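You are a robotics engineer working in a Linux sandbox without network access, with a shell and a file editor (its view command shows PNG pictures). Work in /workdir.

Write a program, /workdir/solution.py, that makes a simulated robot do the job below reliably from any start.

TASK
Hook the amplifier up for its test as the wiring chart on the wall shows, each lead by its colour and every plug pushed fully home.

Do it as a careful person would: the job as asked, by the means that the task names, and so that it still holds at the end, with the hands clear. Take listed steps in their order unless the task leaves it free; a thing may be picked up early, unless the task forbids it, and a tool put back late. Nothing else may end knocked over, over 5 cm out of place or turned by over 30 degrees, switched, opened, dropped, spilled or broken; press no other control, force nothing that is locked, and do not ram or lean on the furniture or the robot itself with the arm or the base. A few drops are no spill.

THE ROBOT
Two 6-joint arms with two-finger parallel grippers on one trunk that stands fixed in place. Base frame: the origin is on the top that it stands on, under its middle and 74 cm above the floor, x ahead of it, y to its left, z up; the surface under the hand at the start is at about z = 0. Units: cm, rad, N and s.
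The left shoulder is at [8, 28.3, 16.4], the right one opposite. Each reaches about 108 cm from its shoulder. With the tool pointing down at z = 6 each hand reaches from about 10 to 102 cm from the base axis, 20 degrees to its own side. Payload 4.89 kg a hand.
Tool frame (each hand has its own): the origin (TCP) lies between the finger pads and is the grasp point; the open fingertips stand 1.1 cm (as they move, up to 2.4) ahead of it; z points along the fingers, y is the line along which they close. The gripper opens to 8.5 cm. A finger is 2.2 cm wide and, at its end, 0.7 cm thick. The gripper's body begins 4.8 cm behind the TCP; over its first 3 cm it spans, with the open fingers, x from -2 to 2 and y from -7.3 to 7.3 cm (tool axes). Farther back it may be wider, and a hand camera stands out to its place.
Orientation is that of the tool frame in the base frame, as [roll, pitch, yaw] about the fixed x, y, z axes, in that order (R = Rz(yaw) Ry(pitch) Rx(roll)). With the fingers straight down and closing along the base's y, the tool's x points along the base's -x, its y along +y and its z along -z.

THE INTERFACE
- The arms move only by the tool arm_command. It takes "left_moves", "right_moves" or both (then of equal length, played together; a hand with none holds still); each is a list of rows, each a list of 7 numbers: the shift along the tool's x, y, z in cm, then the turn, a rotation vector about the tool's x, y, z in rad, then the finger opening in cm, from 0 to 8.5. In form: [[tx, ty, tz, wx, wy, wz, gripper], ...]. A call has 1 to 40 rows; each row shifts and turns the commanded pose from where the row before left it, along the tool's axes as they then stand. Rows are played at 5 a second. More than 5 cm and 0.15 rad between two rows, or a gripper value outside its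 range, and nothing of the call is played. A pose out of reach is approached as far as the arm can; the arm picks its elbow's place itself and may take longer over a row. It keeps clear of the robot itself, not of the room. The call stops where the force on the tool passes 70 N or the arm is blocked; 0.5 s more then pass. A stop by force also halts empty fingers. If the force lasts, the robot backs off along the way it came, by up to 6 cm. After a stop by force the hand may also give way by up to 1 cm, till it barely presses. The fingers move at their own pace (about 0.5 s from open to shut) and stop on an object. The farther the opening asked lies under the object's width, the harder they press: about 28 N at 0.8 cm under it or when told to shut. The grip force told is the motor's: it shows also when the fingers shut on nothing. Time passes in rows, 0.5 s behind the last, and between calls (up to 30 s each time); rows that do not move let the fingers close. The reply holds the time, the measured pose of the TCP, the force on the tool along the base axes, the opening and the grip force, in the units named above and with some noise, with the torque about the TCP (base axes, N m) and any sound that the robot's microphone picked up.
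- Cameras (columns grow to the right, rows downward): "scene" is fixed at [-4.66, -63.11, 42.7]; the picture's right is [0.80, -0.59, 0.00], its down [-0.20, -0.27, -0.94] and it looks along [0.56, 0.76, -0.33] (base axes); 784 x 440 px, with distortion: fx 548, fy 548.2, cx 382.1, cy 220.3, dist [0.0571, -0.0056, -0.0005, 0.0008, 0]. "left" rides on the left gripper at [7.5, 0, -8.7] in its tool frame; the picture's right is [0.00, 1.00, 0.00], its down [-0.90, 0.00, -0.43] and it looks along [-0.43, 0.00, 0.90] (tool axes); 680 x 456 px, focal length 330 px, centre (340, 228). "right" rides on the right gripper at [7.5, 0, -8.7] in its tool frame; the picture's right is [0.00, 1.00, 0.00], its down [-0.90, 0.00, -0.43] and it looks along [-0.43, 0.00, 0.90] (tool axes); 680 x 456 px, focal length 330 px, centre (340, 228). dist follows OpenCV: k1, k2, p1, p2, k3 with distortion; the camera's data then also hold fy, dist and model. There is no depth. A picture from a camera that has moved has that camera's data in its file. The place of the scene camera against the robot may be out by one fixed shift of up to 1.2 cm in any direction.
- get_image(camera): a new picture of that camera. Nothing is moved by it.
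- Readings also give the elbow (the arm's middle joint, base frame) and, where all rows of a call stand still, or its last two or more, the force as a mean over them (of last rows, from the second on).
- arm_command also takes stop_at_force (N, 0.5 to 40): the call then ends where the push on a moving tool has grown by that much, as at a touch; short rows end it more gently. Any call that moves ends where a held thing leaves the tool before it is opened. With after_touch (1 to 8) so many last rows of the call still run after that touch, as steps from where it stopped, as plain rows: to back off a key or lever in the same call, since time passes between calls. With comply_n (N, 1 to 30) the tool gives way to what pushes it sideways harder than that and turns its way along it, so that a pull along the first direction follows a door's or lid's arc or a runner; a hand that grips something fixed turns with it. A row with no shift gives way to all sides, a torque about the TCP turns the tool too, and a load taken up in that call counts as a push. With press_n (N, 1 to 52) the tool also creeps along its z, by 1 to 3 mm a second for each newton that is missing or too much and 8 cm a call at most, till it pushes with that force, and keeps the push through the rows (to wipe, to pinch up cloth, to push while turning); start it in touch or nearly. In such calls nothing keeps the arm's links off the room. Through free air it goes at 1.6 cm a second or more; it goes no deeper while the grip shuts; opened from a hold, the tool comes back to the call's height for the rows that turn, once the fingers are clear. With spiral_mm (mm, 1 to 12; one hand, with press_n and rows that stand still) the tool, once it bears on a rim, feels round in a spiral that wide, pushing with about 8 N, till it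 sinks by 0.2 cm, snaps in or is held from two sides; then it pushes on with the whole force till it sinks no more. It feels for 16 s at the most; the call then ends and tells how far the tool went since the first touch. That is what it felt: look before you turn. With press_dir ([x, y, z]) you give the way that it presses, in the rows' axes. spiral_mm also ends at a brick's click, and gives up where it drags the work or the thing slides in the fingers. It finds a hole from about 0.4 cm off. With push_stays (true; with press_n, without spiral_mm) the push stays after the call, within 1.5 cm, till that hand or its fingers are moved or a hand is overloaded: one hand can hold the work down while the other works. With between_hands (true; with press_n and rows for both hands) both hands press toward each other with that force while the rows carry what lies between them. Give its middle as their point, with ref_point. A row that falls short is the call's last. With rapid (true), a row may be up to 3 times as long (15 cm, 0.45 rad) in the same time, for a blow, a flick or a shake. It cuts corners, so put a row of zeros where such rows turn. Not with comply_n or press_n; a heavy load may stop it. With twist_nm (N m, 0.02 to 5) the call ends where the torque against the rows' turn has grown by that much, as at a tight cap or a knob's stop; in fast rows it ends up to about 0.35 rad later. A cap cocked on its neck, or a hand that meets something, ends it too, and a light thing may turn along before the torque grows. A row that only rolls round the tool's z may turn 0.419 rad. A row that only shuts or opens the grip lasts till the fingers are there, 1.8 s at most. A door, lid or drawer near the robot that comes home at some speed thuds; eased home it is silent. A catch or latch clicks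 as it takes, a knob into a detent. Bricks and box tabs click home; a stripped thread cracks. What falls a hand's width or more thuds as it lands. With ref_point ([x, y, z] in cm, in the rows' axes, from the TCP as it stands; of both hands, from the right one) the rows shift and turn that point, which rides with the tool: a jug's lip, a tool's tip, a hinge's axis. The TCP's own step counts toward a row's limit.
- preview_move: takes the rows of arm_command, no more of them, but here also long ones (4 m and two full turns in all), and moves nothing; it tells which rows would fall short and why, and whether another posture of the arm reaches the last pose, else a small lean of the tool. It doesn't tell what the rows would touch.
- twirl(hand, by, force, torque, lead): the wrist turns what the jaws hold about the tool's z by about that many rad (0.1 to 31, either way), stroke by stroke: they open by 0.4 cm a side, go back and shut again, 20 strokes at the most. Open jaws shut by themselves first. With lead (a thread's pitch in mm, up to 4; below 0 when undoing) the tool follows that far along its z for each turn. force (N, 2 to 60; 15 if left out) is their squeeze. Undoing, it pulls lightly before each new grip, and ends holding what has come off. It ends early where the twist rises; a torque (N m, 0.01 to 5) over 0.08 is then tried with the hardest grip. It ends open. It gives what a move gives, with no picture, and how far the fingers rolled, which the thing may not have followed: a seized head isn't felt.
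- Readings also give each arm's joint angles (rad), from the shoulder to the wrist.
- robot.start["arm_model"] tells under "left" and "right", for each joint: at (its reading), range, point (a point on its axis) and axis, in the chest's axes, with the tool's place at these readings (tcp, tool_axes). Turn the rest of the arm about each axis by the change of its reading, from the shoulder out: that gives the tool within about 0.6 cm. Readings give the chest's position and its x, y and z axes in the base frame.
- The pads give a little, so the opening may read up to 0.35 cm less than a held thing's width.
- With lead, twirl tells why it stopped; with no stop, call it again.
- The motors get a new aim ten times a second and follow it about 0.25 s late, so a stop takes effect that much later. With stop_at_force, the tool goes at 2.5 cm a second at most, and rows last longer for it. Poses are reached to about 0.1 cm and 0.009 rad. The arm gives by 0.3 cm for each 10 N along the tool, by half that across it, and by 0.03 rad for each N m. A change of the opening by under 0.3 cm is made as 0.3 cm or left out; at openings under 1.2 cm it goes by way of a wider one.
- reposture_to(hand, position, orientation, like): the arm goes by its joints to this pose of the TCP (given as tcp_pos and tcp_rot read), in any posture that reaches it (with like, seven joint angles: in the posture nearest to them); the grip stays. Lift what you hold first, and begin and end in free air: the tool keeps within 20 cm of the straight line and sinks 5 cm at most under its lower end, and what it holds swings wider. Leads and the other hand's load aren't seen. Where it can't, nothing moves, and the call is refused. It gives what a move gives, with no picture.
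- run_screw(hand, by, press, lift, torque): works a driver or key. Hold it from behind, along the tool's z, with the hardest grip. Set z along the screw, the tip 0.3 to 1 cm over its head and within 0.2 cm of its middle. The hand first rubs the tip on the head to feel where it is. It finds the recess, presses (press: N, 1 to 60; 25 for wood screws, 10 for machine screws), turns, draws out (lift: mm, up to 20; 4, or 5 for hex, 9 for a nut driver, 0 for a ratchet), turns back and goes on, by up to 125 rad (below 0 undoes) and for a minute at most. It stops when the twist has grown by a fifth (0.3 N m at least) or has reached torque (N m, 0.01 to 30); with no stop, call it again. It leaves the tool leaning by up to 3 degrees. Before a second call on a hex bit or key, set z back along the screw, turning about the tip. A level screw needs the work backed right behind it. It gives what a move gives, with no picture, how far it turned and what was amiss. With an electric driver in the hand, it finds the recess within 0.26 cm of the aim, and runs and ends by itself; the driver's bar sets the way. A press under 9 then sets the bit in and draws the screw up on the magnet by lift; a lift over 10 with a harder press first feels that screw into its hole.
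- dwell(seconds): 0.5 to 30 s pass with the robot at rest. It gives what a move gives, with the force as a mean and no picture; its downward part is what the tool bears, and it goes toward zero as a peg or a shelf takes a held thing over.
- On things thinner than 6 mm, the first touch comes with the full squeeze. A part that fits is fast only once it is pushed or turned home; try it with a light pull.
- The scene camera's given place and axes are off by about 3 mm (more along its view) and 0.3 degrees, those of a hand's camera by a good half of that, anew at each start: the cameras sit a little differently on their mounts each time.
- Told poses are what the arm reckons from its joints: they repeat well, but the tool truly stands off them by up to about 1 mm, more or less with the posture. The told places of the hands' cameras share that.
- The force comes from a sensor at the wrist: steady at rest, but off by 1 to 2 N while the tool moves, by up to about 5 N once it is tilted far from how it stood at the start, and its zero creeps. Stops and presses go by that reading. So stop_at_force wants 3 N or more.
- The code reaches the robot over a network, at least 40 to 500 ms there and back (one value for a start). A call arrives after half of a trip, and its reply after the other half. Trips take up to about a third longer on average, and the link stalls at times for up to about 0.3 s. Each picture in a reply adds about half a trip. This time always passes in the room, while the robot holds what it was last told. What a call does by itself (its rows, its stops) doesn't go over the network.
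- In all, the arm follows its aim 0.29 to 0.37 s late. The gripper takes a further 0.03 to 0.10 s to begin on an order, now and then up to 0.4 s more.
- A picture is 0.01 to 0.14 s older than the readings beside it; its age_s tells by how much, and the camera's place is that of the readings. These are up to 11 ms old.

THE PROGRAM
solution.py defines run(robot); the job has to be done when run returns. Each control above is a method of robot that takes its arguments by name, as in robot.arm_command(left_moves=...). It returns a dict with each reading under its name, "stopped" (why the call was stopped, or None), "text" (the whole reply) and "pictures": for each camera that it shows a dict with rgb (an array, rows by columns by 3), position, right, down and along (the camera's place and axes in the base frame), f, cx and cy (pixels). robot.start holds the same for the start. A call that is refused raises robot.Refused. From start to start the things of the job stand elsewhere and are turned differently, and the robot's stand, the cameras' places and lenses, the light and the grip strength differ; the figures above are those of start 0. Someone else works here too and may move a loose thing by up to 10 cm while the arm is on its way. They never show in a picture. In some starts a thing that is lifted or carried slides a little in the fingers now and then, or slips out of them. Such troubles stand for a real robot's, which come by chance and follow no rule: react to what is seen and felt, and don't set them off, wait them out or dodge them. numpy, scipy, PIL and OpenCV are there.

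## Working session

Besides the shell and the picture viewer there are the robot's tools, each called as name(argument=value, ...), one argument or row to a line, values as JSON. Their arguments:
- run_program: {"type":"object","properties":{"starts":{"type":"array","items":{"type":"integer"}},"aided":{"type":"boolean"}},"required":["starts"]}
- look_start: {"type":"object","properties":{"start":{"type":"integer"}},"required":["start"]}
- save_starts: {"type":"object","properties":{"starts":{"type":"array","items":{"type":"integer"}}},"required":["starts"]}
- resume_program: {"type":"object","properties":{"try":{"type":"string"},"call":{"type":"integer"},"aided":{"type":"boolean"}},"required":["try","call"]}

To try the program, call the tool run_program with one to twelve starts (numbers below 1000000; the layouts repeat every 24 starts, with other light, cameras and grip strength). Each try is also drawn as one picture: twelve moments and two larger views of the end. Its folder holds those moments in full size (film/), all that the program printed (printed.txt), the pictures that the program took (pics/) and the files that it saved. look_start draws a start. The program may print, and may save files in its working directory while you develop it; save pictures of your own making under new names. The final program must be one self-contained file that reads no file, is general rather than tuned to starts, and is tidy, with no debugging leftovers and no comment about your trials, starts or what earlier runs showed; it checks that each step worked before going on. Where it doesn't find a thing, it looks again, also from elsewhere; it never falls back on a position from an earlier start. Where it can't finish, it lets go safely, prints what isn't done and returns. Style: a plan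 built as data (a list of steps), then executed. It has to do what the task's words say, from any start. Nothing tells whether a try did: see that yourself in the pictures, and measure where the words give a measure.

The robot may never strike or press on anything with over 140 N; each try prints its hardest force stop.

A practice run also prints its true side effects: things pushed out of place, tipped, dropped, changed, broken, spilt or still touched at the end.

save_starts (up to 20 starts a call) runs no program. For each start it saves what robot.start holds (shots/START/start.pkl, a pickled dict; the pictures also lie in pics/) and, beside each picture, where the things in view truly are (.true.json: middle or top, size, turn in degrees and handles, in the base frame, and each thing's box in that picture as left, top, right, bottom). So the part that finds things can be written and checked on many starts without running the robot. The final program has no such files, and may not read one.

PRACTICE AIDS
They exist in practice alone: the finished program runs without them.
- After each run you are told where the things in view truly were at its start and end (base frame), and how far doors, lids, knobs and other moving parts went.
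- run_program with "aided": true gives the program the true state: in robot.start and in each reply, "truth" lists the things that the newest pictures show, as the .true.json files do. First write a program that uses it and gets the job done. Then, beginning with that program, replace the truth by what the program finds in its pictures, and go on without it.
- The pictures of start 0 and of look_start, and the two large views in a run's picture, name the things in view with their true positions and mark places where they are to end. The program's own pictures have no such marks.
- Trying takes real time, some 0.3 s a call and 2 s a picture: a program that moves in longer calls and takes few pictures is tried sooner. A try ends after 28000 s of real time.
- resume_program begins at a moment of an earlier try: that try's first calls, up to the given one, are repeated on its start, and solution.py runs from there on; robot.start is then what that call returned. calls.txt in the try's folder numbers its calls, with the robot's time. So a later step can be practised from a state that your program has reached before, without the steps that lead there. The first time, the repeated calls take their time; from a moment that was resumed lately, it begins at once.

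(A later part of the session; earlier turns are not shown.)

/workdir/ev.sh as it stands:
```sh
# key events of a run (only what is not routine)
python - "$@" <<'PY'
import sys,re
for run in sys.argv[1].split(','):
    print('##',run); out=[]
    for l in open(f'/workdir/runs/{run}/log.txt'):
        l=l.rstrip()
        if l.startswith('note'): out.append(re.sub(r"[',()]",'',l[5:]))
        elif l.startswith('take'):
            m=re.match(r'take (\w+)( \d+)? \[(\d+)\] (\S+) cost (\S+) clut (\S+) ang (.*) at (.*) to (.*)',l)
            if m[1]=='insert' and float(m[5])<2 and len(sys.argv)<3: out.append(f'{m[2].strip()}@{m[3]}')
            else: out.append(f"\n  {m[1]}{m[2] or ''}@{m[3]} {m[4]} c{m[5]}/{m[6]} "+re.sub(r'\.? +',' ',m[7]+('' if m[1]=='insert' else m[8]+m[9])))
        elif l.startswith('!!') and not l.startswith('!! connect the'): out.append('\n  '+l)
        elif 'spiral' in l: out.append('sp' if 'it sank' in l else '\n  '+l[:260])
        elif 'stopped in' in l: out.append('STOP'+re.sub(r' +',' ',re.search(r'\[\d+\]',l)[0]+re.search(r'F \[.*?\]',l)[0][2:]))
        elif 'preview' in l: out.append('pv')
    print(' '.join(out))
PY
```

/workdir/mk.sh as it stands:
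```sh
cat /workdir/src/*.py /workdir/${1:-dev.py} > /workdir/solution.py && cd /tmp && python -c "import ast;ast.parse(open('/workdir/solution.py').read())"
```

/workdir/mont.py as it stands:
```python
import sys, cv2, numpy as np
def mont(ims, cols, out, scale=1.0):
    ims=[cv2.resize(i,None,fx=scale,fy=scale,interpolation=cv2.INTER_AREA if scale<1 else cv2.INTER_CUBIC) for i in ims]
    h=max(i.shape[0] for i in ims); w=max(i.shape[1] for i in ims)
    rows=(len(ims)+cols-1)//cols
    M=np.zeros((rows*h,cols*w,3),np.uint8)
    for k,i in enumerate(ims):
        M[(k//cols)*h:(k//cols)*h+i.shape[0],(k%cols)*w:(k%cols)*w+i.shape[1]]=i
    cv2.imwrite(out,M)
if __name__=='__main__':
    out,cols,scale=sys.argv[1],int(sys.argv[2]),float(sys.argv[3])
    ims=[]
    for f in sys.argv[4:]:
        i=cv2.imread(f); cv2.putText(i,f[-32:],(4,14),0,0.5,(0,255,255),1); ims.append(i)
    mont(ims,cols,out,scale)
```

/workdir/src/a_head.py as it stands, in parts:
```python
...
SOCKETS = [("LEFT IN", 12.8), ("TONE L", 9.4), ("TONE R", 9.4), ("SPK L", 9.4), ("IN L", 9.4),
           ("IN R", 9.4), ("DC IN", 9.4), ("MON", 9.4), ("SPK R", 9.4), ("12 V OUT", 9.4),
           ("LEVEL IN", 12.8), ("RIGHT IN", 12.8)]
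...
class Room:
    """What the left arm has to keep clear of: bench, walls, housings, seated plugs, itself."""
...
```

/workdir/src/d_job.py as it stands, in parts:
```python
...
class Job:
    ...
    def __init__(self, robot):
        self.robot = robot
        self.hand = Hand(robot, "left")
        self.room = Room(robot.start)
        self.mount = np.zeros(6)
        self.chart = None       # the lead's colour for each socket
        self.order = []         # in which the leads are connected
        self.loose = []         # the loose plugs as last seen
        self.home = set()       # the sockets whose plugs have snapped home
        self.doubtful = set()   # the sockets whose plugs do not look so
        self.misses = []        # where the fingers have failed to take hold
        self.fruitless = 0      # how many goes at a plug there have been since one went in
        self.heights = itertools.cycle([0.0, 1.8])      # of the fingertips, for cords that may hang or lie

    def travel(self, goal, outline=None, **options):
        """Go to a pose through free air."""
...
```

```bash
cd /workdir; sed -n 261,520p src/d_job.py; cat dev.py
```

```text
            try:
                self.draw_out(hold)
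                yield hold
            except Setback:
                if self.is_holding(hold):
                    self.put_back(hold)
                raise

    def move_aside(self, holds):
        """Bring a plug to another place on the bench, and expect it there."""
        if holds[0].front is None:
            with self.taken([hold for hold in holds if hold.front is None]) as hold:
                self.hand.move([shifted(hold.take, [0, 0, 0.7]), hold.leave], 0.5, stop_at_force=8)
        else:
            with self.lifted([hold for hold in holds if hold.front is not None]) as hold:
                self.carry(hold, hold.leave)
        hold.plug.front = hold.plug.front + (hold.leave - hold.take)[:3] * [1, 1, 0]

    def advance(self, step, free, angles):
        """A step toward the socket that gives way to the sideways load and keeps the hand's angles."""
        hand = self.hand
        return hand.nudge([step, 0, 0] + GIVE * (hand.force - free), (angles + hand.pose[3:]) / 2)

    def enter(self, hold):
        """Bring the pin into the socket under a light push; if it meets the rim, feel round for the hole."""
        hand, pin = self.hand, PLUGS[hold.plug.colour][1]
        inside, ahead = hold.leave[0] - 0.6 * pin, tool_axes(hand.pose)[0].tolist()
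        hand.stand(int(8 + 3 * pin), press_n=7, press_dir=ahead)
        entered = hand.pose[0] > inside
        if not entered:
            text = hand.stand(5, press_n=8, spiral_mm=7, press_dir=ahead)["text"]
            entered = hand.pose[0] > inside or "it sank" in text or "snap" in text
        if not entered or not self.is_holding(hold):
            hand.move(shifted(hand.pose, [-pin - 0.7, 0, 0]), 0.5)
            raise Setback("the pin did not find the hole")

    def push(self, home, free, most, snaps):
        """Push to a pose or a little beyond, till one more snap and then firmly; tell how hard it ended."""
        hand, stalled = self.hand, 0
        for _ in range(45):
            heard, force = hand.snaps > snaps, free[0] - hand.force[0]
            self.advance(0.0 if force > most else 0.2, free, home[3:])
            stalled += force > most
            if heard and force > FIRM or stalled > 8 or hand.pose[0] > home[0] + 0.6:
                break
        force = free[0] - hand.force[0]
        self.advance(-0.02 * max(force, 0), free, home[3:])
        return force

    def insert(self, holds, socket):
        """Take a plug, bring it to the socket and push it in as far as the grip allows."""
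        hand = self.hand
        with self.lifted(holds) as hold:
            self.carry(hold, shifted(hold.leave, [-PLUGS[hold.plug.colour][1] - 0.7, 0, 0]))
            free, snaps = hand.force, hand.snaps
            self.enter(hold)
            self.loose.remove(hold.plug)
            self.room.seated[socket] = hold.plug.colour
            self.push(hold.leave, free, 30, snaps)
            if hand.snaps > snaps:
                self.home.add(socket)

    def press(self, socket):
        """Push a plug that may not be home yet, with the fingers' edges behind its body."""
        hand, room = self.hand, self.room
        if socket not in room.seated or socket in self.home - self.doubtful:
            return
        radius, pin = PLUGS[room.seated[socket]]
        others, outline = room.without(socket), hand_outline(2 * radius + SLACK)
        homes = poses_with([-BODY - PAD / 2, 0, 1.4], room.sockets[socket], grid([0], [0], ROLLS))
        behind = shifted(homes, [-pin, 0, 0])
        best = np.argmin(tightness(others, homes, outline) + tightness(others, behind, outline) + ROLLS)
        hand.grip = 2 * radius + SLACK
        self.travel(raised(behind[best], outline))
        try:
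            hand.move(behind[best], 0.5, stop_at_force=6)
            if not hand.is_at(behind[best]):
                raise Setback("something is in the fingers' way")
            hand.set_grip(0.85)
            snaps = hand.snaps
            force = self.push(homes[best], hand.force, 46, snaps)
        finally:
            self.let_go(2 * radius + SLACK)
        self.doubtful.discard(socket)
        if hand.snaps > snaps:
            self.home.add(socket)
        elif force < 20:
            self.home.discard(socket)
            del room.seated[socket]
        elif socket not in self.home:
            self.unplug(socket)

    def unplug(self, socket):
        """Pull out a plug that will not go home, and lay it on the bench for a new try."""
        hand, others, colour = self.hand, self.room.without(socket), self.room.seated[socket]
        radius, pin = PLUGS[colour]
        place = others.sockets[socket] * [1, 1, 0] + [-pin - 6, 0, radius]
        plug = Plug(colour, place, 0.0, 1.0, self.scan(place - [4, 0, 0], 26, CLEARLY))
        holds = into_socket(holds_askew(plug, others, 0.0), others, socket)[:1]
        laid = onto_bench(holds, others, partial(self.unwelcome, plug, []))
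        if not laid:
            raise Setback(f"the plug sticks in {SOCKETS[socket][0]}")
        with self.taken([replace(laid[0], take=holds[0].leave)]) as hold:
            out = shifted(hold.take, [-pin - 1.5, 0, 0])
            hand.move(out, 0.2, stop_at_force=30)
            if not hand.is_at(out) or not self.is_holding(hold):
                raise Setback(f"the plug sticks in {SOCKETS[socket][0]}")
            del self.room.seated[socket]
            self.put_back(replace(hold, take=hold.leave))

    # Leads

    def unwelcome(self, plug, first, middles):
        """The cost of a plug's places: under leads that go first, past its partner, its cord on other plugs."""
        cost = 5 * sum(chance_covered(middles, loops(self.room, self.sockets_of(colour))) for colour in first)
        behind = np.arange(2.0, 12.0)[:, None]
        cords = middles[:, None] - behind * [1, 0, 0] + (plug.middle - middles[:, None]) * (behind / 16) ** 2
        for other in self.loose:
            if other is not plug:
                cost = cost + 4 * ramp(np.linalg.norm(cords - other.middle, axis=-1).min(1), 2.6, 1.8)
            if other is not plug and other.colour == plug.colour:
                side = np.sign(plug.middle[1] - other.middle[1])
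                cost = cost + 8 * ramp(side * (middles[:, 1] - other.middle[1]), 3.2, 0.5)
        return cost

    def clear_way(self, colour):
        """Lay aside the loose plugs over which this lead would come to lie."""
        self.loose = []
        self.search(PLUGS, SEARCH[:1])
        courses = loops(self.room, self.sockets_of(colour))
        for plug in [plug for plug in self.loose if plug.colour != colour]:
            plug = chance_covered(plug.middle, courses) > 0.55 and self.close_look(plug)
            if plug:
                first = {colour, *filter(self.free_sockets, self.order[:self.order.index(plug.colour)])}
                unwelcome = partial(self.unwelcome, plug, first)
                holds = onto_bench(holds_on(plug, self.room), self.room, unwelcome)
                if holds and holds[0].cost < min(unwelcome(plug.middle[None])[0], 5):
                    with suppress(Setback):
                        self.move_aside(holds)

    def fish_out(self, colour, plug=None):
        """Lift a lead's loose end into the open by its cord, as its plug is hidden or hard to get at."""
        room, height = self.room, next(self.heights)

        def remoteness(places):
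            if plug:
                return 0.3 * np.linalg.norm(places - plug.middle, axis=1)
            return sum(-0.3 * np.minimum(np.linalg.norm(places - room.sockets[socket], axis=1), 30)
                       for socket in self.sockets_of(colour) if socket in room.seated)

        def holds_in(benches):
            holds = self.with_misses(hold for bench in benches
                                     for hold in out_by_the_cord(bench, room, colour, remoteness, height))
            if not holds:
                raise Setback(f"the {colour} lead's loose end is out of reach")
            return holds

        place = plug.points(-BODY - 3) if plug else holds_in(self.scans(SEARCH[:1]))[0].take
        holds = holds_in([self.scan(place, 26, CLEARLY)])
        if np.linalg.norm(holds[0].take[:2] - place[:2]) > 2.5:
            holds = holds_in([self.scan(holds[0].take, 26, CLEARLY)])
        self.loose = [other for other in self.loose if other.colour != colour]
        with self.taken(holds) as hold:
            self.carry(hold, hold.leave)

    def connect_plug(self, plug, socket):
        """Put a plug into its socket or, if it lies badly for that, bring it to a handier place."""
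        room = self.room
        holds = self.with_misses(holds_on(plug, room))
        direct = into_socket(holds, room, socket)
        cost = direct[0].cost - self.fruitless if direct else np.inf
        aside = []
        if cost > HANDY:
            unwelcome = partial(self.unwelcome, plug, [])
            aside = cheapest(onto_bench(holds, room, unwelcome) + self.with_misses(by_the_cord(plug, room, unwelcome)))
        self.fruitless += 1
        if self.fruitless % 5 == 0 or not (aside or direct):
            self.fish_out(plug.colour, plug)
        elif aside and aside[0].cost < cost + 1:
            self.move_aside(aside)
        else:
            self.insert(direct, socket)
            self.press(socket)
            if socket in room.seated:
                self.fruitless = 0

    def connect(self, colour):
        """Bring a lead's loose plugs into their sockets."""
        missed = False      # whether the last close look found nothing
        for _ in range(12):
            if not self.free_sockets(colour):
                return
            self.search([colour])
            sighted, socket = self.next_pair(colour) if self.plugs_of(colour) else (None, None)
            plug = sighted and self.close_look(sighted)
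            if plug:
                self.connect_plug(plug, socket)
            elif missed or not sighted:
                self.fish_out(colour)
            missed = not (plug or missed)
        raise Setback(f"the {colour} lead is not connected yet")

    def inspect(self):
        """See from above which sockets have their plugs, and which of these are fully home."""
        room, bench = self.room, None
        for socket, centre in enumerate(room.sockets):
            if bench is None or abs(bench.view.eye[1] - centre[1]) > 8:
                bench = BenchMap(self.look_at(centre - [3, 5, 0], FROM_ABOVE, 24), room, centre[2])
            gap = bench.standoff(self.chart[socket], centre)
            if gap is not None:
                room.seated[socket] = self.chart[socket]
            if socket in self.home and (gap is None or gap > 0.1):
                self.doubtful.add(socket)

    def plan(self):
        """The steps for what is left to do."""
        steps = []
        for colour in filter(self.free_sockets, self.order):
            steps += [("clear_way", colour), ("connect", colour)]
        return steps + [("inspect",)] + [("press", socket) for socket in range(len(SOCKETS))]

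    def execute(self, steps, needed=False):
        """Carry the steps out, each with several tries; tell whether all worked."""
        worked = True
        for name, *arguments in steps:
            for _ in range(TRIES):
                try:
                    getattr(self, name)(*arguments)
                    break
                except (Setback, self.robot.Refused) as setback:
                    print(name, *arguments, "-", setback)
            else:
                worked = False
                if needed:
                    break
        return worked


def run(robot):
    job = Job(robot)
    if not job.execute([("park",), ("find_bench",), ("survey",), ("read_chart",), ("choose_order",)], needed=True):
        print("Not done: no lead is connected.")
        return
    for _ in range(ROUNDS):
        job.execute(job.plan())
        undone = [name for socket, (name, _) in enumerate(SOCKETS) if socket not in job.home - job.doubtful]
        if not undone:
            print("All six leads are connected and every plug is home.")
            return
    print("Not done: no plug is fully home in", ", ".join(undone))


# ---- dev harness
import pickle, time, functools, re, traceback
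np.set_printoptions(suppress=True,precision=2,linewidth=200)
LOG=open('log.txt','w'); SHORT=[]
def log(*a): print(*a,file=LOG,flush=True)
class Spy:
    def __init__(s,robot): s.r=robot; s.n=0; s.pics=[]; s.truth=None; s.t=0
    def __getattr__(s,k):
        v=getattr(s.r,k)
        if not callable(v) or k=='Refused': return v
        def f(**kw):
            t=time.time(); r=v(**kw); s.n+=1
            if 'truth' in r: s.truth=r['truth']
            if k=='get_image': s.pics.append((s.n,r['pictures'][kw['camera']],r.get('truth'))); log(f'  [{s.n}] pic')
            elif k=='preview_move':
                if 'short' in r['text']: log(f'  [{s.n}] preview',r['text'][:160])
            else:
                s.t=r['time']; o={a:b for a,b in kw.items() if 'moves' not in a and a!='press_dir'}
                extra=[l for l in r['text'].split('\n') if re.match('heard|the left tool went|left_mean',l)]
                log(f"  [{s.n}] t={r['time']:.0f} ({time.time()-t:.0f}) n={len(kw.get('left_moves',[]))}",o or '',np.array(r['left_tcp_pos']),'F',r['left_force'],'o',r['left_opening'],(r['stopped'] or '')[:90],*extra)
            return r
        return f
def spy(cls,name,pre=None,post=None):
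    g=getattr(cls,name)
    @functools.wraps(g)
    def f(self,*a,**k):
        if pre: pre(self,*a)
        try: r=g(self,*a,**k)
        except Setback as e:
            log('!!',name,e); raise
        if post: post(self,r,*a)
        return r
    setattr(cls,name,f)
def pl(p): return f'{p.colour}({p.front[0]:.1f},{p.front[1]:.1f},{np.degrees(p.heading):.0f};{p.score:.2f})'
spy(Job,'scan',post=lambda j,r,*a:log('loose',' '.join(pl(p) for p in j.loose if p.bench is r)))
spy(Job,'connect',pre=lambda j,c:log(f'== connect {c} after call {j.robot.n}'))
spy(Job,'clear_way',pre=lambda j,c:log(f'== clear_way {c} after call {j.robot.n}'))
def hd(h): return f'{pl(h.plug)} cost {h.cost:.1f} clut {h.plug.bench.clutter(h.plug.surroundings,h.plug.points(-1.85),h.plug.heading,2.4,3.7):.2f} ang {np.degrees(h.take[3:]).round()} at {h.take[:2].round(1)} to {h.leave[:2].round(1)}'
spy(Job,'insert',pre=lambda j,h,s:log('take insert',s,f'[{j.robot.n}]',hd(h[0])))
spy(Job,'move_aside',pre=lambda j,h:log('take','drag' if h[0].front is None else 'aside',f'[{j.robot.n}]',hd(h[0])))
spy(Job,'press',pre=lambda j,s:s in j.home-j.doubtful or s not in j.room.seated or log('note press',s))
spy(Job,'unplug',pre=lambda j,s:log('note UNPLUG',s,j.robot.n))
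spy(Job,'give_way',pre=lambda j,s:log('note giveway',j.robot.n))
spy(Job,'choose_order',post=lambda j,r:log('note order',j.order))
spy(Job,'survey',post=lambda j,r:log('survey',j.room.wall,j.room.sockets[[0,-1]].ravel(),j.mount))
_nudge=Hand.nudge; PROF=[]
def nudge(self,*a,**k):
    r=_nudge(self,*a,**k); PROF.append((self.pose[0],self.force,'snap' in r['text'],self.pose[4])); return r
Hand.nudge=nudge
def _en(j,h): PROF.clear()
spy(Job,'enter',pre=_en)
def _pu(j,r,home,*a):
    log('prof',list(j.room.seated.values())[-1],' '.join(f'{x-home[0]:.2f}:{-f[0]:.0f}'+'*'*s+f':{f[1]:.0f},{f[2]:.0f}' for x,f,s,t in PROF),'tilt %.2f %.2f'%(PROF[0][3],max(p[3] for p in PROF)-min(p[3] for p in PROF))); PROF.clear()
spy(Job,'push',post=_pu)

spy(Job,'inspect',post=lambda j,r:log('note inspect missing',[i for i in range(12) if i not in j.home-j.doubtful]))
spy(BenchMap,'standoff',post=lambda b,r,c,s:log('gap',c,r))
spy(Job,'fish_out',pre=lambda j,c,p=None:log('note FISH',c,j.robot.n,pl(p) if p else ''))
spy(Job,'close_look',post=lambda j,r,p:r or log('note lost',p.colour)); spy(Job,'carry')
JOB=[]; spy(Job,'park',pre=lambda j:JOB.append(j))
_run=run
def run(robot):
    r=Spy(robot); t=time.time()
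    try: _run(r)
    except Exception: print(traceback.format_exc()[-700:])
    job=JOB[0]
    if job.room.sockets is not None:
      with suppress(Setback):
        for w in (20,60): job.look_at([job.room.face-11,job.room.wall-w,0],FROM_ABOVE,36)
    print('real %.0f'%(time.time()-t))
    pickle.dump(dict(log=r.pics,mount=job.mount,sockets=job.room.sockets,face=job.room.face,wall=job.room.wall),open('run.pkl','wb'))
```

```bash
cd /workdir; ls runs | tail -40 | tr '\n' ' '; sh ev.sh 021_start23,021_start20,021_start29,021_start63
```

```text
010_start7 011_start0 011_start13 011_start19 011_start3 011_start5 011_start7 012_start19 013_start13 014_start1 014_start12 014_start14 014_start15 014_start2 014_start22 015_start15 016_start15 017_start22 018_start10 018_start11 018_start38 018_start39 018_start4 018_start6 018_start8 018_start9 019_start9 020_start8 021_start16 021_start17 021_start18 021_start20 021_start21 021_start23 021_start24 021_start27 021_start29 021_start32 021_start33 021_start63 ## 021_start23
order black white blue red green yellow 
  aside@47 green(37.8,-0.7,-40;0.85) c1.3/0.00 [-40 5 0.][36.3 0.6][40.9 4.4] 9@61 
    [73] t=109 (32) n=5 {'press_n': 8, 'spiral_mm': 7} [45.09  1.24  5.99] F [-3.2, -12.0, -5.2] o 1.2  left_mean force: [-8.0, -0.12, -0.32] the left tool went since the first touch: [0.49, 0.19, -0.03] 6@84 sp 
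  aside@116 blue(35.7,40.1,14;0.85) c0.4/0.00 [14 0 0.][33.9 39.6][37 38.3] 
  aside@130 blue(35.4,32.4,-3;0.84) c0.4/0.00 [-3 5 0.][33.4 32.5][36.9 33.8] 4@145 sp 1@169 sp 3@202 sp 0@230 sp 2@265 sp 
  aside@289 red(43.6,6.1,-49;0.76) c11.7/1.89 [-15 5 0.][42.5 7.3][42.2 12.1] STOP[293][-0.7, 0.6, 2.0] 
  !! move_aside something is in the fingers' way 
  !! connect something is in the fingers' way 
  drag@298 red(43.2,6.4,-55;0.76) c11.9/2.23 [-53 0 0.][39.5 11.6][29.6 12.9] 
  insert 5@310 red(33.7,9.0,-62;0.80) c5.2/0.67 [-62 10 0.] STOP[314][0.4, -1.4, 1.7] 
  !! insert something is in the fingers' way 
  !! connect something is in the fingers' way 
  insert 5@319 red(33.7,9.1,-61;0.80) c3.5/0.08 [-61 10 0.] STOP[323][0.0, -1.1, 3.0] 
  !! insert something is in the fingers' way 
  !! connect something is in the fingers' way FISH red 328 red33.79.0-62;0.79 STOP[335][-0.1, -0.4, 1.5] 
  !! fish_out the fingers did not shut on the plug alone 
  insert 5@345 red(33.5,9.1,-64;0.80) c7.4/0.11 [-64 15 0.] sp 
  aside@380 yellow(44.2,-15.1,-2;0.81) c0.3/0.00 [-2 10 0.][ 42 -15.][ 41.7 -12.2] 11@395 sp STOP[423][-0.7, -1.8, -0.1] giveway 423 lost green 
  insert 8@461 green(46.0,11.9,-43;0.80) c2.4/0.00 [-43 24 9.] STOP[467][2.9, -2.9, -0.5] STOP[470][1.1, 1.2, -4.2] giveway 470 STOP[472][2.4, 3.2, -7.8] STOP[474][2.8, 6.5, -10.2] giveway 474 STOP[478][2.0, 4.9, -7.9] giveway 478 
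  !! carry the lead is caught 
  !! insert the lead is caught 8@488 STOP[497][1.0, 3.1, -3.5] giveway 497 STOP[499][1.9, 1.9, -7.9] STOP[501][2.3, 3.4, -7.5] giveway 501 STOP[505][2.3, 5.9, -7.5] giveway 505 
  !! carry the lead is caught 
  !! insert the lead is caught 8@515 STOP[523][1.7, 3.6, -3.4] giveway 523 STOP[525][2.2, 3.0, -7.9] STOP[527][3.3, 5.4, -10.2] giveway 527 STOP[531][2.9, 7.9, -8.7] giveway 531 
  !! carry the lead is caught 
  !! insert the lead is caught 8@541 STOP[549][2.1, 3.1, -3.5] giveway 549 STOP[551][2.1, 4.1, -7.8] STOP[553][2.7, 7.2, -10.7] giveway 553 STOP[557][3.0, 8.7, -9.1] giveway 557 
  !! carry the lead is caught 
  !! insert the lead is caught FISH green 567 green42.610.7-90;0.66 STOP[581][1.9, 4.2, -1.6] giveway 581 STOP[582][1.2, -4.7, -1.4] STOP[583][2.6, -8.8, -2.8] STOP[585][3.1, 4.5, -3.7] giveway 585 STOP[586][1.6, -5.4, -2.0] STOP[589][3.8, 6.7, -3.0] giveway 589 STOP[590][2.9, -4.5, -1.9] 
  !! carry the lead is caught 
  !! fish_out the lead is caught 
  aside@601 green(42.2,14.1,-18;0.75) c1.2/0.35 [-30 -5 4.][40.9 14.4][41.5 8.3] STOP[609][3.2, 5.2, -3.3] giveway 609 STOP[611][3.0, -4.2, -6.3] STOP[613][3.6, 2.9, -8.4] giveway 613 STOP[617][2.8, 7.3, -4.8] giveway 617 
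  !! carry the lead is caught 
  !! move_aside the lead is caught 
  drag@627 yellow(44.0,-12.3,0;0.72) c0.6/1.38 [-2 0 0.][ 38.5 -12.3][ 34.5 -12.2] 7@638 10@666 sp inspect missing [8] 
  aside@711 green(43.3,13.3,-35;0.70) c3.5/0.17 [-46 0 4.][41.4 14.4][40.7 8.5] STOP[718][5.9, -0.4, 7.7] STOP[719][-2.1, -0.5, -4.7] STOP[721][-3.6, -3.3, -5.1] giveway 721 STOP[723][-2.2, -0.4, -2.1] STOP[725][-2.5, -0.5, -1.8] giveway 725 STOP[726][3.9, 0.4, -1.6] STOP[727][9.4, 1.2, -7.6] STOP[729][6.2, 2.5, -5.4] giveway 729 
  !! carry the lead is caught STOP[734][1.3, -2.5, 2.3] STOP[735][3.6, -1.5, -6.5] STOP[738][-0.7, -0.4, 2.4] STOP[742][-1.6, -2.5, 4.1] 
  !! carry the lead is caught STOP[743][-0.8, -2.1, 4.2] 
  !! move_aside the lead is caught 8@748 STOP[752][1.4, 0.0, 3.4] 
  !! insert something is in the fingers' way 
  !! connect something is in the fingers' way 
  insert 8@757 green(41.3,11.8,-61;0.74) c5.3/0.18 [-38 15 0.] STOP[761][0.7, -0.5, 3.3] 
  !! insert something is in the fingers' way 
  !! connect something is in the fingers' way 
  insert 8@766 green(41.1,11.8,-63;0.73) c9.6/0.26 [-63 39 0.] STOP[773][-1.0, 0.1, 4.9] STOP[776][1.6, 3.2, -1.6] giveway 776 STOP[778][1.3, -3.2, -5.4] STOP[780][1.8, 2.3, -7.3] giveway 780 STOP[784][1.1, 4.6, -3.4] giveway 784 
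  !! carry the lead is caught 
  !! insert the lead is caught FISH green 794 green41.012.5-51;0.75 STOP[809][5.6, 2.8, -1.6] giveway 809 STOP[811][4.0, -1.4, -5.8] STOP[813][5.9, 1.5, -7.3] giveway 813 STOP[817][6.4, 4.9, -4.3] giveway 817 
  !! carry the lead is caught 
  !! fish_out the lead is caught inspect missing [6 7 8] press 6 STOP[847][-1.2, -0.8, 0.8] press 7 FISH green 899 green44.515.4-31;0.70 STOP[913][2.5, 3.2, -0.5] giveway 913 STOP[914][1.3, -4.2, 0.1] STOP[915][3.4, -7.3, -5.2] STOP[917][3.5, -1.4, -5.4] giveway 917 STOP[921][1.6, 7.6, -1.6] giveway 921 STOP[922][0.8, -5.0, 0.2] 
  !! carry the lead is caught 
  !! fish_out the lead is caught FISH green 930 green44.314.7-35;0.72 STOP[940][2.0, -0.1, 3.3] STOP[942][1.3, -0.3, 0.0] giveway 942 
  !! fish_out something is in the fingers' way 
  !! connect something is in the fingers' way FISH green 950 green44.315.1-25;0.70 STOP[964][1.6, 0.1, -0.2] giveway 964 STOP[968][6.3, 2.5, -4.5] giveway 968 8@981 sp STOP[1008][-1.9, -8.5, -4.0] giveway 1008 STOP[1011][-1.1, -10.0, -6.1] giveway 1011 STOP[1014][-0.5, -6.1, -3.1] giveway 1014 STOP[1017][0.0, -4.4, -3.1] giveway 1017 STOP[1020][-0.1, -5.5, -3.2] giveway 1020 STOP[1023][-0.5, -5.9, -3.3] giveway 1023 STOP[1026][-0.5, -5.2, -3.5] giveway 1026 STOP[1029][0.1, -3.3, -2.3] giveway 1029 STOP[1032][-0.7, -5.6, -3.9] giveway 1032 STOP[1035][-0.7, -6.5, -3.9] giveway 1035 STOP[1038][-0.2, -5.3, -2.7] giveway 1038 STOP[1041][-0.2, -5.3, -3.0] giveway 1041 STOP[1044][-0.2, -4.5, -2.6] giveway 1044 STOP[1047][0.1, -5.5, -3.4] giveway 1047 STOP[1050][-0.1, -5.7, -3.0] giveway 1050 STOP[1053][-0.2, -5.4, -3.1] giveway 1053 STOP[1056][0.0, -4.6, -2.6] giveway 1056 STOP[1059][-0.4, -5.4, -3.3] giveway 1059 STOP[1062][0.7, -4.8, -3.0] giveway 1062 STOP[1065][0.0, -3.3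, -1.9] giveway 1065 STOP[1068][-0.8, -4.8, -3.2] giveway 1068 STOP[1071][-0.2, -4.3, -1.8] giveway 1071 STOP[1074][0.2, -4.1, -1.6] giveway 1074 STOP[1077][-1.1, -6.8, -3.4] giveway 1077 STOP[1080][-1.7, -8.8, -4.8] giveway 1080 STOP[1083][0.0, -5.0, -2.8] giveway 1083 STOP[1086][-0.3, -5.3, -2.8] giveway 1086 STOP[1089][0.4, -4.8, -1.7] giveway 1089 STOP[1092][0.2, -5.2, -2.5] giveway 1092 STOP[1095][1.3, -4.8, -4.3] giveway 1095 STOP[1098][0.8, -3.4, -2.0] giveway 1098 STOP[1101][0.3, -5.1, -3.0] giveway 1101 STOP[1104][0.3, -4.7, -3.2] giveway 1104 STOP[1107][-0.3, -5.6, -3.3] giveway 1107 STOP[1110][0.3, -3.9, -2.3] giveway 1110 STOP[1113][0.5, -4.3, -2.6] giveway 1113 STOP[1116][-1.0, -7.1, -4.6] giveway 1116 STOP[1119][0.5, -3.6, -2.2] giveway 1119 STOP[1122][0.0, -5.4, -3.2] giveway 1122 STOP[1125][-1.3, -8.0, -4.8] giveway 1125 
  !! inspect no place to look from STOP[1128][-0.6, -5.9, -3.3] giveway 1128 STOP[1131][1.2, -1.3, -0.4] giveway 1131 STOP[1134][-0.1, -4.8, -4.3] giveway 1134 STOP[1137][0.5, -4.5, -3.6] giveway 1137 STOP[1140][0.3, -4.7, -3.2] giveway 1140 STOP[1143][0.4, -5.0, -3.0] giveway 1143 STOP[1146][0.3, -6.0, -3.9] giveway 1146 STOP[1149][0.3, -4.7, -3.4] giveway 1149 STOP[1152][-0.3, -4.2, -3.0] giveway 1152 STOP[1155][-0.1, -4.5, -3.6] giveway 1155 STOP[1158][-0.3, -5.5, -3.3] giveway 1158 STOP[1161][-0.7, -5.2, -3.2] giveway 1161 STOP[1167][0.1, -5.7, -6.2] giveway 1167 STOP[1170][-0.3, -4.6, -3.0] giveway 1170 STOP[1176][-0.7, -3.6, -4.4] giveway 1176 STOP[1179][-0.6, -4.0, -3.2] giveway 1179 STOP[1182][-1.4, -3.7, -2.2] giveway 1182 STOP[1188][-1.1, 3.7, -3.2] giveway 1188 STOP[1191][-1.1, 3.8, -4.0] giveway 1191 STOP[1197][-2.2, 4.8, -3.7] giveway 1197 STOP[1200][1.5, 0.2, 1.2] giveway 1200 inspect missing [5 6 7 9] press 5 press 6 press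 7 press 9 9@1317 sp press 9 9@1390 
  !! carry the plug slipped out of the fingers 
  !! insert the plug slipped out of the fingers lost black lost black FISH black 1432 
  !! fish_out the fingers did not shut on the plug alone 
  insert 9@1458 black(43.9,2.4,-15;0.38) c2.6/0.24 [-3 39 0.] sp press 9 inspect missing [6 7 8 9] press 6 STOP[1551][-0.8, 0.1, -1.2] giveway 1551 press 7 STOP[1584][-2.6, 0.2, -0.9] giveway 1584 press 8 STOP[1625][-1.2, 0.1, 0.8] giveway 1625 press 9
## 021_start20
order blue red yellow green black white 3@47 sp 
  drag@75 blue(37.9,35.0,9;0.84) c2.3/0.01 [7 0 0.][32.5 34.2][28.9 29.4] 0@89 2@126 sp 5@148 sp 
  aside@183 green(31.1,-7.0,-15;0.84) c0.7/0.00 [-15 5 0.][29.2 -6.5][32.8 -6 ] 7@198 sp 10@222 sp 8@255 sp 11@283 sp 9@317 sp 
  aside@341 black(39.0,26.6,12;0.55) c12.2/1.34 [46 10 -4.][36.5 26 ][36.2 23.5] STOP[351][-0.4, 3.7, 2.5] STOP[352][-0.7, 4.9, -5.2] STOP[354][-0.1, 5.4, -5.7] giveway 354 STOP[358][-0.3, 4.5, -5.0] giveway 358 
  !! carry the lead is caught STOP[363][-0.7, -1.1, 1.7] STOP[364][-0.4, 0.9, -4.9] STOP[366][-0.8, 0.9, -7.6] giveway 366 STOP[371][-0.3, -1.7, 2.3] 
  !! carry the lead is caught STOP[372][-0.3, -2.1, 2.1] 
  !! move_aside the lead is caught lost black lost black FISH black 383 
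  !! fish_out the fingers did not shut on the plug alone lost black lost black FISH black 420 6@452 sp 4@483 sp 
  insert 1@508 white(40.7,44.0,20;0.76) c2.1/0.01 [20 15 9.] sp inspect missing [6] press 6
## 021_start29
order black white blue red green yellow 
  aside@47 green(35.5,-2.6,2;0.83) c1.4/0.00 [2 5 0.][33.5 -2.6][35.7 -0.5] 9@61 6@84 
  insert 4@119 white(35.9,43.9,13;0.82) c2.0/0.01 [36 10 4.] sp 
  insert 1@143 white(36.4,49.1,57;0.81) c2.4/0.01 [69 19 0.] pv sp 3@176 lost blue lost blue FISH blue 232 STOP[253][5.2, 1.6, -3.0] STOP[255][7.6, 1.8, -4.7] giveway 255 STOP[257][2.2, 1.2, -4.9] STOP[259][3.9, 1.1, -8.2] giveway 259 STOP[263][5.7, 0.8, -8.4] giveway 263 
  !! carry the lead is caught 
  !! fish_out the lead is caught 
  drag@272 blue(39.4,43.9,54;0.79) c2.8/0.00 [49 0 0.][34.1 36.2][27.5 28.7] 0@284 sp 2@321 sp lost red 5@351 
  aside@385 yellow(27.5,-11.7,-27;0.80) c0.9/0.05 [-27 5 0.][ 26 -10.9][24.1 -5.4] 8@400 11@430 7@463 sp 10@487 inspect missing []
## 021_start63
order green black white blue red yellow 
  aside@47 yellow(35.1,-19.2,34;0.81) c1.0/0.08 [34 5 0.][ 33.4 -20.3][ 31 -24.2] 
  aside@61 yellow(32.2,-15.5,26;0.76) c0.6/0.01 [26 5 0.][ 30.4 -16.4][ 34 -12.7] 8@75 sp 11@103 sp 
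  aside@139 red(35.7,13.6,-4;0.82) c1.2/0.00 [-4 -5 0.][34 13.7][25.4 18.6] 
  aside@156 black(36.0,21.2,-1;0.76) c2.2/0.85 [21 5 0.][34.3 21.1][34.4 23.3] 
  !! move_aside the fingers did not shut on the plug alone lost black FISH black 200 6@229 9@252 sp 
  insert 4@285 white(38.1,45.6,19;0.83) c2.5/0.03 [30 15 9.] 
    [297] t=661 (34) n=5 {'press_n': 8, 'spiral_mm': 7} [40.   22.7   6.56] F [-4.7, -6.8, -3.2] o 1.19  left_mean force: [-7.47, 0.12, 1.64] the left tool went since the first touch: [0.77, -0.09, 0.15] STOP[306][-5.6, -0.7, 5.0] giveway 306 
  insert 1@311 white(35.7,49.6,64;0.80) c2.9/0.01 [75 19 0.] STOP[317][1.0, -0.8, 0.0] 0@343 3@371 FISH red 439 
  !! fish_out the fingers did not shut on the plug alone FISH red 491 STOP[513][0.4, 0.0, 0.3] STOP[515][-0.3, -1.0, 0.5] giveway 515 
  !! carry the lead is caught 
  !! fish_out the lead is caught 2@540 sp STOP[562][-0.8, 0.0, 2.9] giveway 562 5@570 sp 7@603 
  drag@630 yellow(35.2,-22.2,-75;0.63) c3.7/0.89 [-60 0 0.][ 32.5 -14.2][31.1 -3.3] 10@642 sp inspect missing []
```

```bash
cd /workdir; cat look.py lib.py res.py; ls runs/021_start23 | head; awk 'length>120' src/*.py | wc -l; python -m pyflakes --version; python -m pycodestyle --version
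```

```text
# usage: look.py RUN:call,call RUN:call ... [-c cols] [-s scale]  -> flat views of the pictures before these calls, with detections
exec(open("/workdir/lib.py").read())
def load(run):
    d=pickle.load(open(f'/workdir/runs/{run}/run.pkl','rb'))
    st=pickle.load(open(f'/workdir/shots/{int(run.split("start")[1])%24}/start.pkl','rb'))
    room=Room(st); room.face,room.wall,room.sockets=d['face'],d['wall'],d['sockets']
    return d,room
def pic(d,c): return d['log'][c] if c<0 else [e for e in d['log'] if e[0]<=c][-1]
if __name__=='__main__':
  a=sys.argv[1:]; cols=int(a[a.index('-c')+1]) if '-c' in a else 3; sc=float(a[a.index('-s')+1]) if '-s' in a else 1
  ims=[]
  for arg in a:
    if ':' not in arg: continue
    run,calls=arg.split(':'); d,room=load(run)
    for c in calls.split(','):
        n,p,_=pic(d,int(c)); v=View(p,d['mount'])
        im=np.ascontiguousarray(p['rgb'][:290,:,::-1]); im=np.clip(im*(110/np.median(im[:200])),0,255).astype(np.uint8)
        if '-d' in a:
            b=BenchMap(v,room)
            for col in PLUGS:
                for q in b.plugs(col):
                    print(n,col,q.front[:2],'%.0f %.2f'%(np.degrees(q.heading),q.score),b.shows(q))
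        if '-w' not in a: im=im[:,120:560]
        im=cv2.rotate(np.ascontiguousarray(im),cv2.ROTATE_180)
        cv2.putText(im,f"{run[9:]}:{n} eye {v.eye[0]:.0f},{v.eye[1]:.0f},{v.eye[2]:.0f}",(4,14),0,0.5,(0,255,255),1); ims.append(im)
  mont(ims,cols,'v/t.png',sc)
import sys,pickle,json,glob,os
sys.path.insert(0,'/workdir')
for _f in sorted(glob.glob('/workdir/src/*.py')): exec(compile(open(_f).read(),_f,'exec'))
from mont import mont
import cam
np.set_printoptions(suppress=True,precision=2,linewidth=220)

CH=['blue','white','red','blue','white','red','black','yellow','green','black','yellow','green']
def resumed(robot,run,seated):
    d=pickle.load(open(f'/workdir/runs/{run}/run.pkl','rb'))
    st=pickle.load(open(f'/workdir/shots/{int(run.split("start")[1])%24}/start.pkl','rb'))
    for k in ('arm_model','chest position'): robot.start.setdefault(k,st[k])
    r=Spy(robot); job=Job(r); job.mount=d['mount']; room=job.room
    room.face,room.wall,room.sockets=d['face'],d['wall'],d['sockets']; job.chart=CH
    room.seated={i:CH[i] for i in seated}; job.hand.grip=round(job.hand.opening,1); job.order=list(PLUGS)
    return job
calls.txt
film
film.png
log.txt
pics
printed.txt
run.pkl
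solution.py
0
python3.13: No module named pyflakes
python3.13: No module named pycodestyle
```

```bash
cd /workdir; grep -n "pic" runs/021_start23/log.txt | awk '{print $2}' | tr -d '[]' | tr '\n' ' '; grep -E "^loose|^==|^take" runs/021_start23/log.txt | head -60 | cut -c1-220; python look.py 021_start23:40,46,60,115,288,379,394,430,445,460,600,710 -c 3
```

```text
2 5 8 11 14 17 20 23 26 29 32 35 38 41 44 47 61 84 107 110 113 116 130 145 169 193 196 199 202 230 256 259 262 265 289 298 310 319 328 331 342 345 371 374 377 380 395 428 431 434 437 440 443 446 449 452 455 458 461 488 515 541 567 570 573 595 598 601 627 638 663 666 690 693 696 699 702 705 708 711 748 757 766 794 797 800 823 826 829 832 835 896 899 902 905 927 930 933 936 947 950 953 956 978 981 1165 1174 1186 1195 1204 1207 1311 1314 1317 1366 1369 1372 1375 1378 1381 1384 1387 1390 1405 1408 1411 1414 1417 1420 1423 1426 1429 1432 1435 1438 1441 1444 1455 1458 1511 1514 1517 1520 1523 1654 1657 loose blue(34.9,32.7,5;0.80) green(37.9,-0.8,-39;0.81) green(34.8,-4.6,-37;0.80) black(37.5,24.8,-18;0.75) black(35.9,20.2,-20;0.71) red(41.8,13.4,18;0.81) red(43.4,8.7,16;0.80)
loose green(37.7,-0.7,-40;0.83) green(34.7,-4.6,-36;0.81) red(43.5,8.7,18;0.80) yellow(44.2,-15.1,-2;0.79) yellow(44.1,-19.9,-2;0.79)
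loose blue(35.6,40.1,13;0.85) blue(34.8,32.8,5;0.81) black(37.5,24.8,-20;0.59) white(35.9,49.2,-26;0.80) white(33.9,44.8,-26;0.78)
== clear_way black after call 35
loose blue(35.6,40.1,13;0.85) blue(34.8,32.8,5;0.81) black(37.4,24.8,-20;0.53) white(35.8,49.1,-26;0.80) white(33.8,44.8,-26;0.78)
loose blue(34.9,32.7,6;0.79) green(38.0,-0.8,-39;0.81) green(34.8,-4.7,-37;0.80) black(37.5,24.8,-18;0.74) black(36.0,20.1,-20;0.70) red(43.4,8.7,17;0.81) red(41.8,13.4,18;0.81)
loose green(37.7,-0.7,-40;0.83) green(34.7,-4.5,-36;0.80) red(43.5,8.6,17;0.81) yellow(44.2,-15.1,-2;0.79) yellow(44.1,-19.8,-2;0.79)
loose green(34.8,-4.5,-36;0.85) green(37.8,-0.7,-40;0.85) red(41.9,13.3,19;0.81)
take aside [47] green(37.8,-0.7,-40;0.85) cost 1.3 clut 0.00 ang [-40.   5.   0.] at [36.3  0.6] to [40.9  4.4]
== connect black after call 58
loose blue(34.8,32.8,6;0.81) black(37.4,24.8,-19;0.76) black(36.0,20.2,-20;0.74)
take insert 9 [61] black(36.0,20.2,-20;0.74) cost 0.3 clut 0.00 ang [-20.  10.   0.] at [33.9 20.9] to [45.2  0.9]
loose blue(34.9,32.6,6;0.85) blue(35.7,40.0,14;0.81) black(38.3,25.7,64;0.76) red(41.7,13.5,18;0.72)
take insert 6 [84] black(38.3,25.7,64;0.76) cost 0.3 clut 0.00 ang [64. 10.  0.] at [37.4 23.7] to [45.2 17.9]
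== clear_way white after call 104
loose blue(34.9,32.6,6;0.80) green(42.9,4.1,-3;0.82) green(35.2,-5.0,-35;0.80) red(43.4,8.7,16;0.81) red(41.8,13.4,17;0.81)
loose blue(35.7,40.1,14;0.85) blue(34.8,32.6,6;0.81) white(35.9,49.1,-25;0.80) white(33.9,44.8,-26;0.78)
loose green(42.8,4.0,-5;0.83) green(35.0,-4.9,-35;0.81) red(43.5,8.6,17;0.80) yellow(44.2,-15.1,-2;0.80) yellow(44.1,-19.8,-2;0.79)
loose blue(35.7,40.1,14;0.85) blue(34.9,32.7,6;0.84) white(35.9,49.2,-25;0.84) white(33.9,44.8,-25;0.82)
take aside [116] blue(35.7,40.1,14;0.85) cost 0.4 clut 0.00 ang [14.  0.  0.] at [33.9 39.6] to [37.  38.3]
loose blue(35.4,32.4,-3;0.84) blue(39.0,38.2,-1;0.84) white(33.9,44.9,-25;0.83)
take aside [130] blue(35.4,32.4,-3;0.84) cost 0.4 clut 0.00 ang [-3.  5.  0.] at [33.4 32.5] to [36.9 33.8]
== connect white after call 142
loose white(35.9,49.1,-26;0.80) white(33.9,44.8,-26;0.75)
take insert 4 [145] white(33.9,44.8,-26;0.75) cost 1.2 clut 0.07 ang [-38.  10.  -4.] at [32. 46.] to [45.2 27.5]
loose white(37.6,50.2,59;0.80)
take insert 1 [169] white(37.6,50.2,59;0.80) cost 0.5 clut 0.02 ang [59. 10.  0.] at [36.5 48.4] to [45.3 44. ]
== clear_way blue after call 190
loose blue(38.9,38.1,-2;0.85) blue(38.8,33.7,0;0.83)
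loose blue(38.8,33.7,1;0.81) green(42.9,4.1,-3;0.83) green(35.2,-5.0,-35;0.79) red(43.4,8.7,16;0.81) red(41.8,13.4,17;0.81)
loose green(42.8,4.0,-5;0.83) green(35.0,-4.9,-35;0.82) red(43.4,8.7,18;0.80) yellow(44.0,-19.8,-2;0.80) yellow(44.2,-15.1,-2;0.79)
== connect blue after call 199
loose blue(39.0,38.2,-1;0.85) blue(38.9,33.8,0;0.85)
take insert 3 [202] blue(38.9,33.8,0;0.85) cost 0.4 clut 0.00 ang [ 0. 10. -4.] at [36.7 33.9] to [45.2 32.3]
loose blue(40.2,39.0,4;0.84)
take insert 0 [230] blue(40.2,39.0,4;0.84) cost 0.8 clut 0.01 ang [ 4. 10. -4.] at [38.  38.9] to [45.3 51.8]
== clear_way red after call 253
loose 
loose green(42.9,4.1,-3;0.81) green(35.2,-5.0,-35;0.80) red(43.4,8.7,16;0.81) red(41.7,13.4,18;0.81)
loose green(42.8,4.0,-5;0.83) green(35.0,-4.9,-35;0.82) red(43.5,8.7,18;0.79) yellow(44.1,-19.8,-2;0.78) yellow(44.2,-15.1,-2;0.78)
== connect red after call 262
loose green(42.9,4.1,-3;0.84) red(41.8,13.4,18;0.82) red(43.4,8.8,17;0.82)
take insert 2 [265] red(41.8,13.4,18;0.82) cost 0.3 clut 0.00 ang [18. 10.  0.] at [39.7 12.7] to [45.3 39.1]
loose green(41.4,5.8,-66;0.82) green(35.0,-5.3,-61;0.80) red(43.6,6.1,-49;0.76)
take aside [289] red(43.6,6.1,-49;0.76) cost 11.7 clut 1.89 ang [-15.   5.   0.] at [42.5  7.3] to [42.2 12.1]
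== connect red after call 295
loose green(41.2,6.2,-68;0.83) green(34.6,-4.6,-73;0.81) red(43.2,6.4,-55;0.76)
take drag [298] red(43.2,6.4,-55;0.76) cost 11.9 clut 2.23 ang [-53.   0.   0.] at [39.5 11.6] to [29.6 12.9]
loose green(31.1,4.2,-78;0.67) red(33.7,9.0,-62;0.80)
take insert 5 [310] red(33.7,9.0,-62;0.80) cost 5.2 clut 0.67 ang [-62.  10.   0.] at [32.7 10.9] to [45.2 22.7]
== connect red after call 316
loose green(30.0,4.1,-83;0.66) green(30.7,7.3,-79;0.52) red(33.7,9.1,-61;0.80)
take insert 5 [319] red(33.7,9.1,-61;0.80) cost 3.5 clut 0.08 ang [-61.  10.   0.] at [32.7 11. ] to [45.2 22.7]
== connect red after call 325
loose green(29.9,4.1,-84;0.67) red(33.7,9.0,-62;0.79)
loose green(29.9,4.1,-84;0.65) green(30.6,7.3,-81;0.54) red(33.8,9.0,-61;0.77)
== connect red after call 339
loose green(29.6,4.0,-85;0.66) green(30.4,7.1,-81;0.48) red(33.5,9.1,-64;0.77)
loose green(29.5,3.9,-85;0.67) red(33.5,9.1,-64;0.80)
take insert 5 [345] red(33.5,9.1,-64;0.80) cost 7.4 clut 0.11 ang [-64.  15.   0.] at [32.6 10.9] to [45.4 22.7]
```

View /workdir/v/t.png

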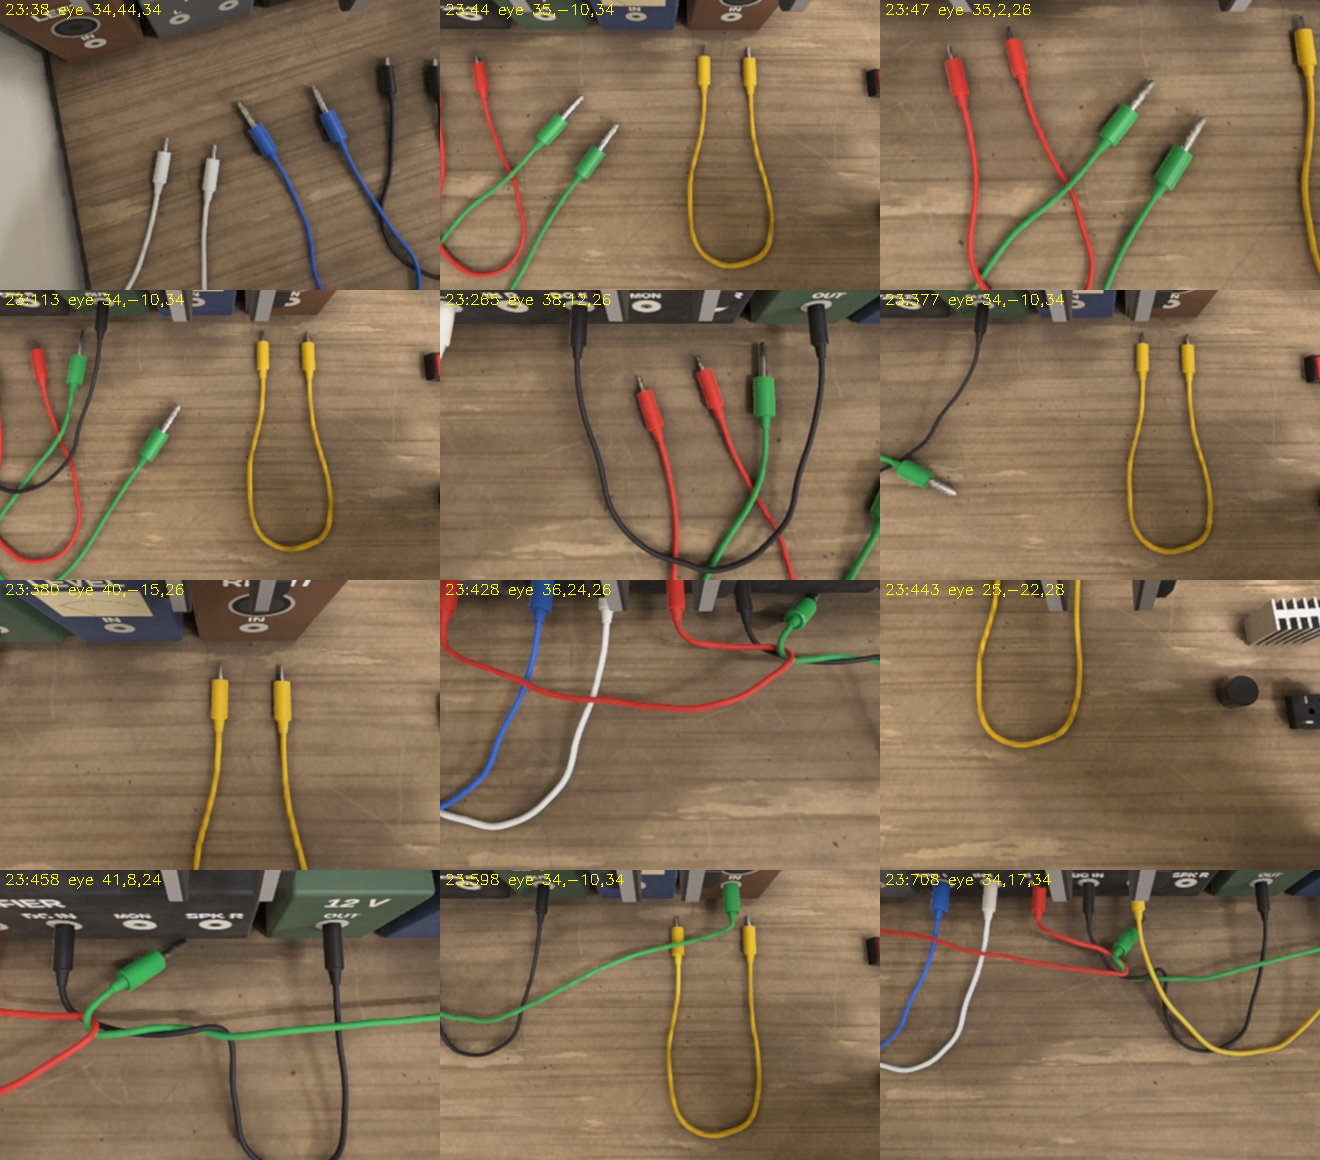

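```bash
cd /workdir; python - <<'E'
p='src/d_job.py'; s=open(p).read()
s=s.replace('''        self.room = Room(robot.start)
        self.mount''','''        self.rest = self.hand.pose
        self.room = Room(robot.start)
        self.mount''')
s=s.replace('''    def plan(self):
        """The steps for what is left to do."""''','''    def withdraw(self):
        self.travel(self.rest)

    def plan(self):
        """The steps for what is left to do."""''')
s=s.replace('''[("press", socket) for socket in range(len(SOCKETS))]
''','''[("press", socket) for socket in range(len(SOCKETS))] + [("withdraw",)]
''')
open(p,'w').write(s)
E
sh mk.sh; awk 'length>120' src/*.py
```

```text
(no output)
```

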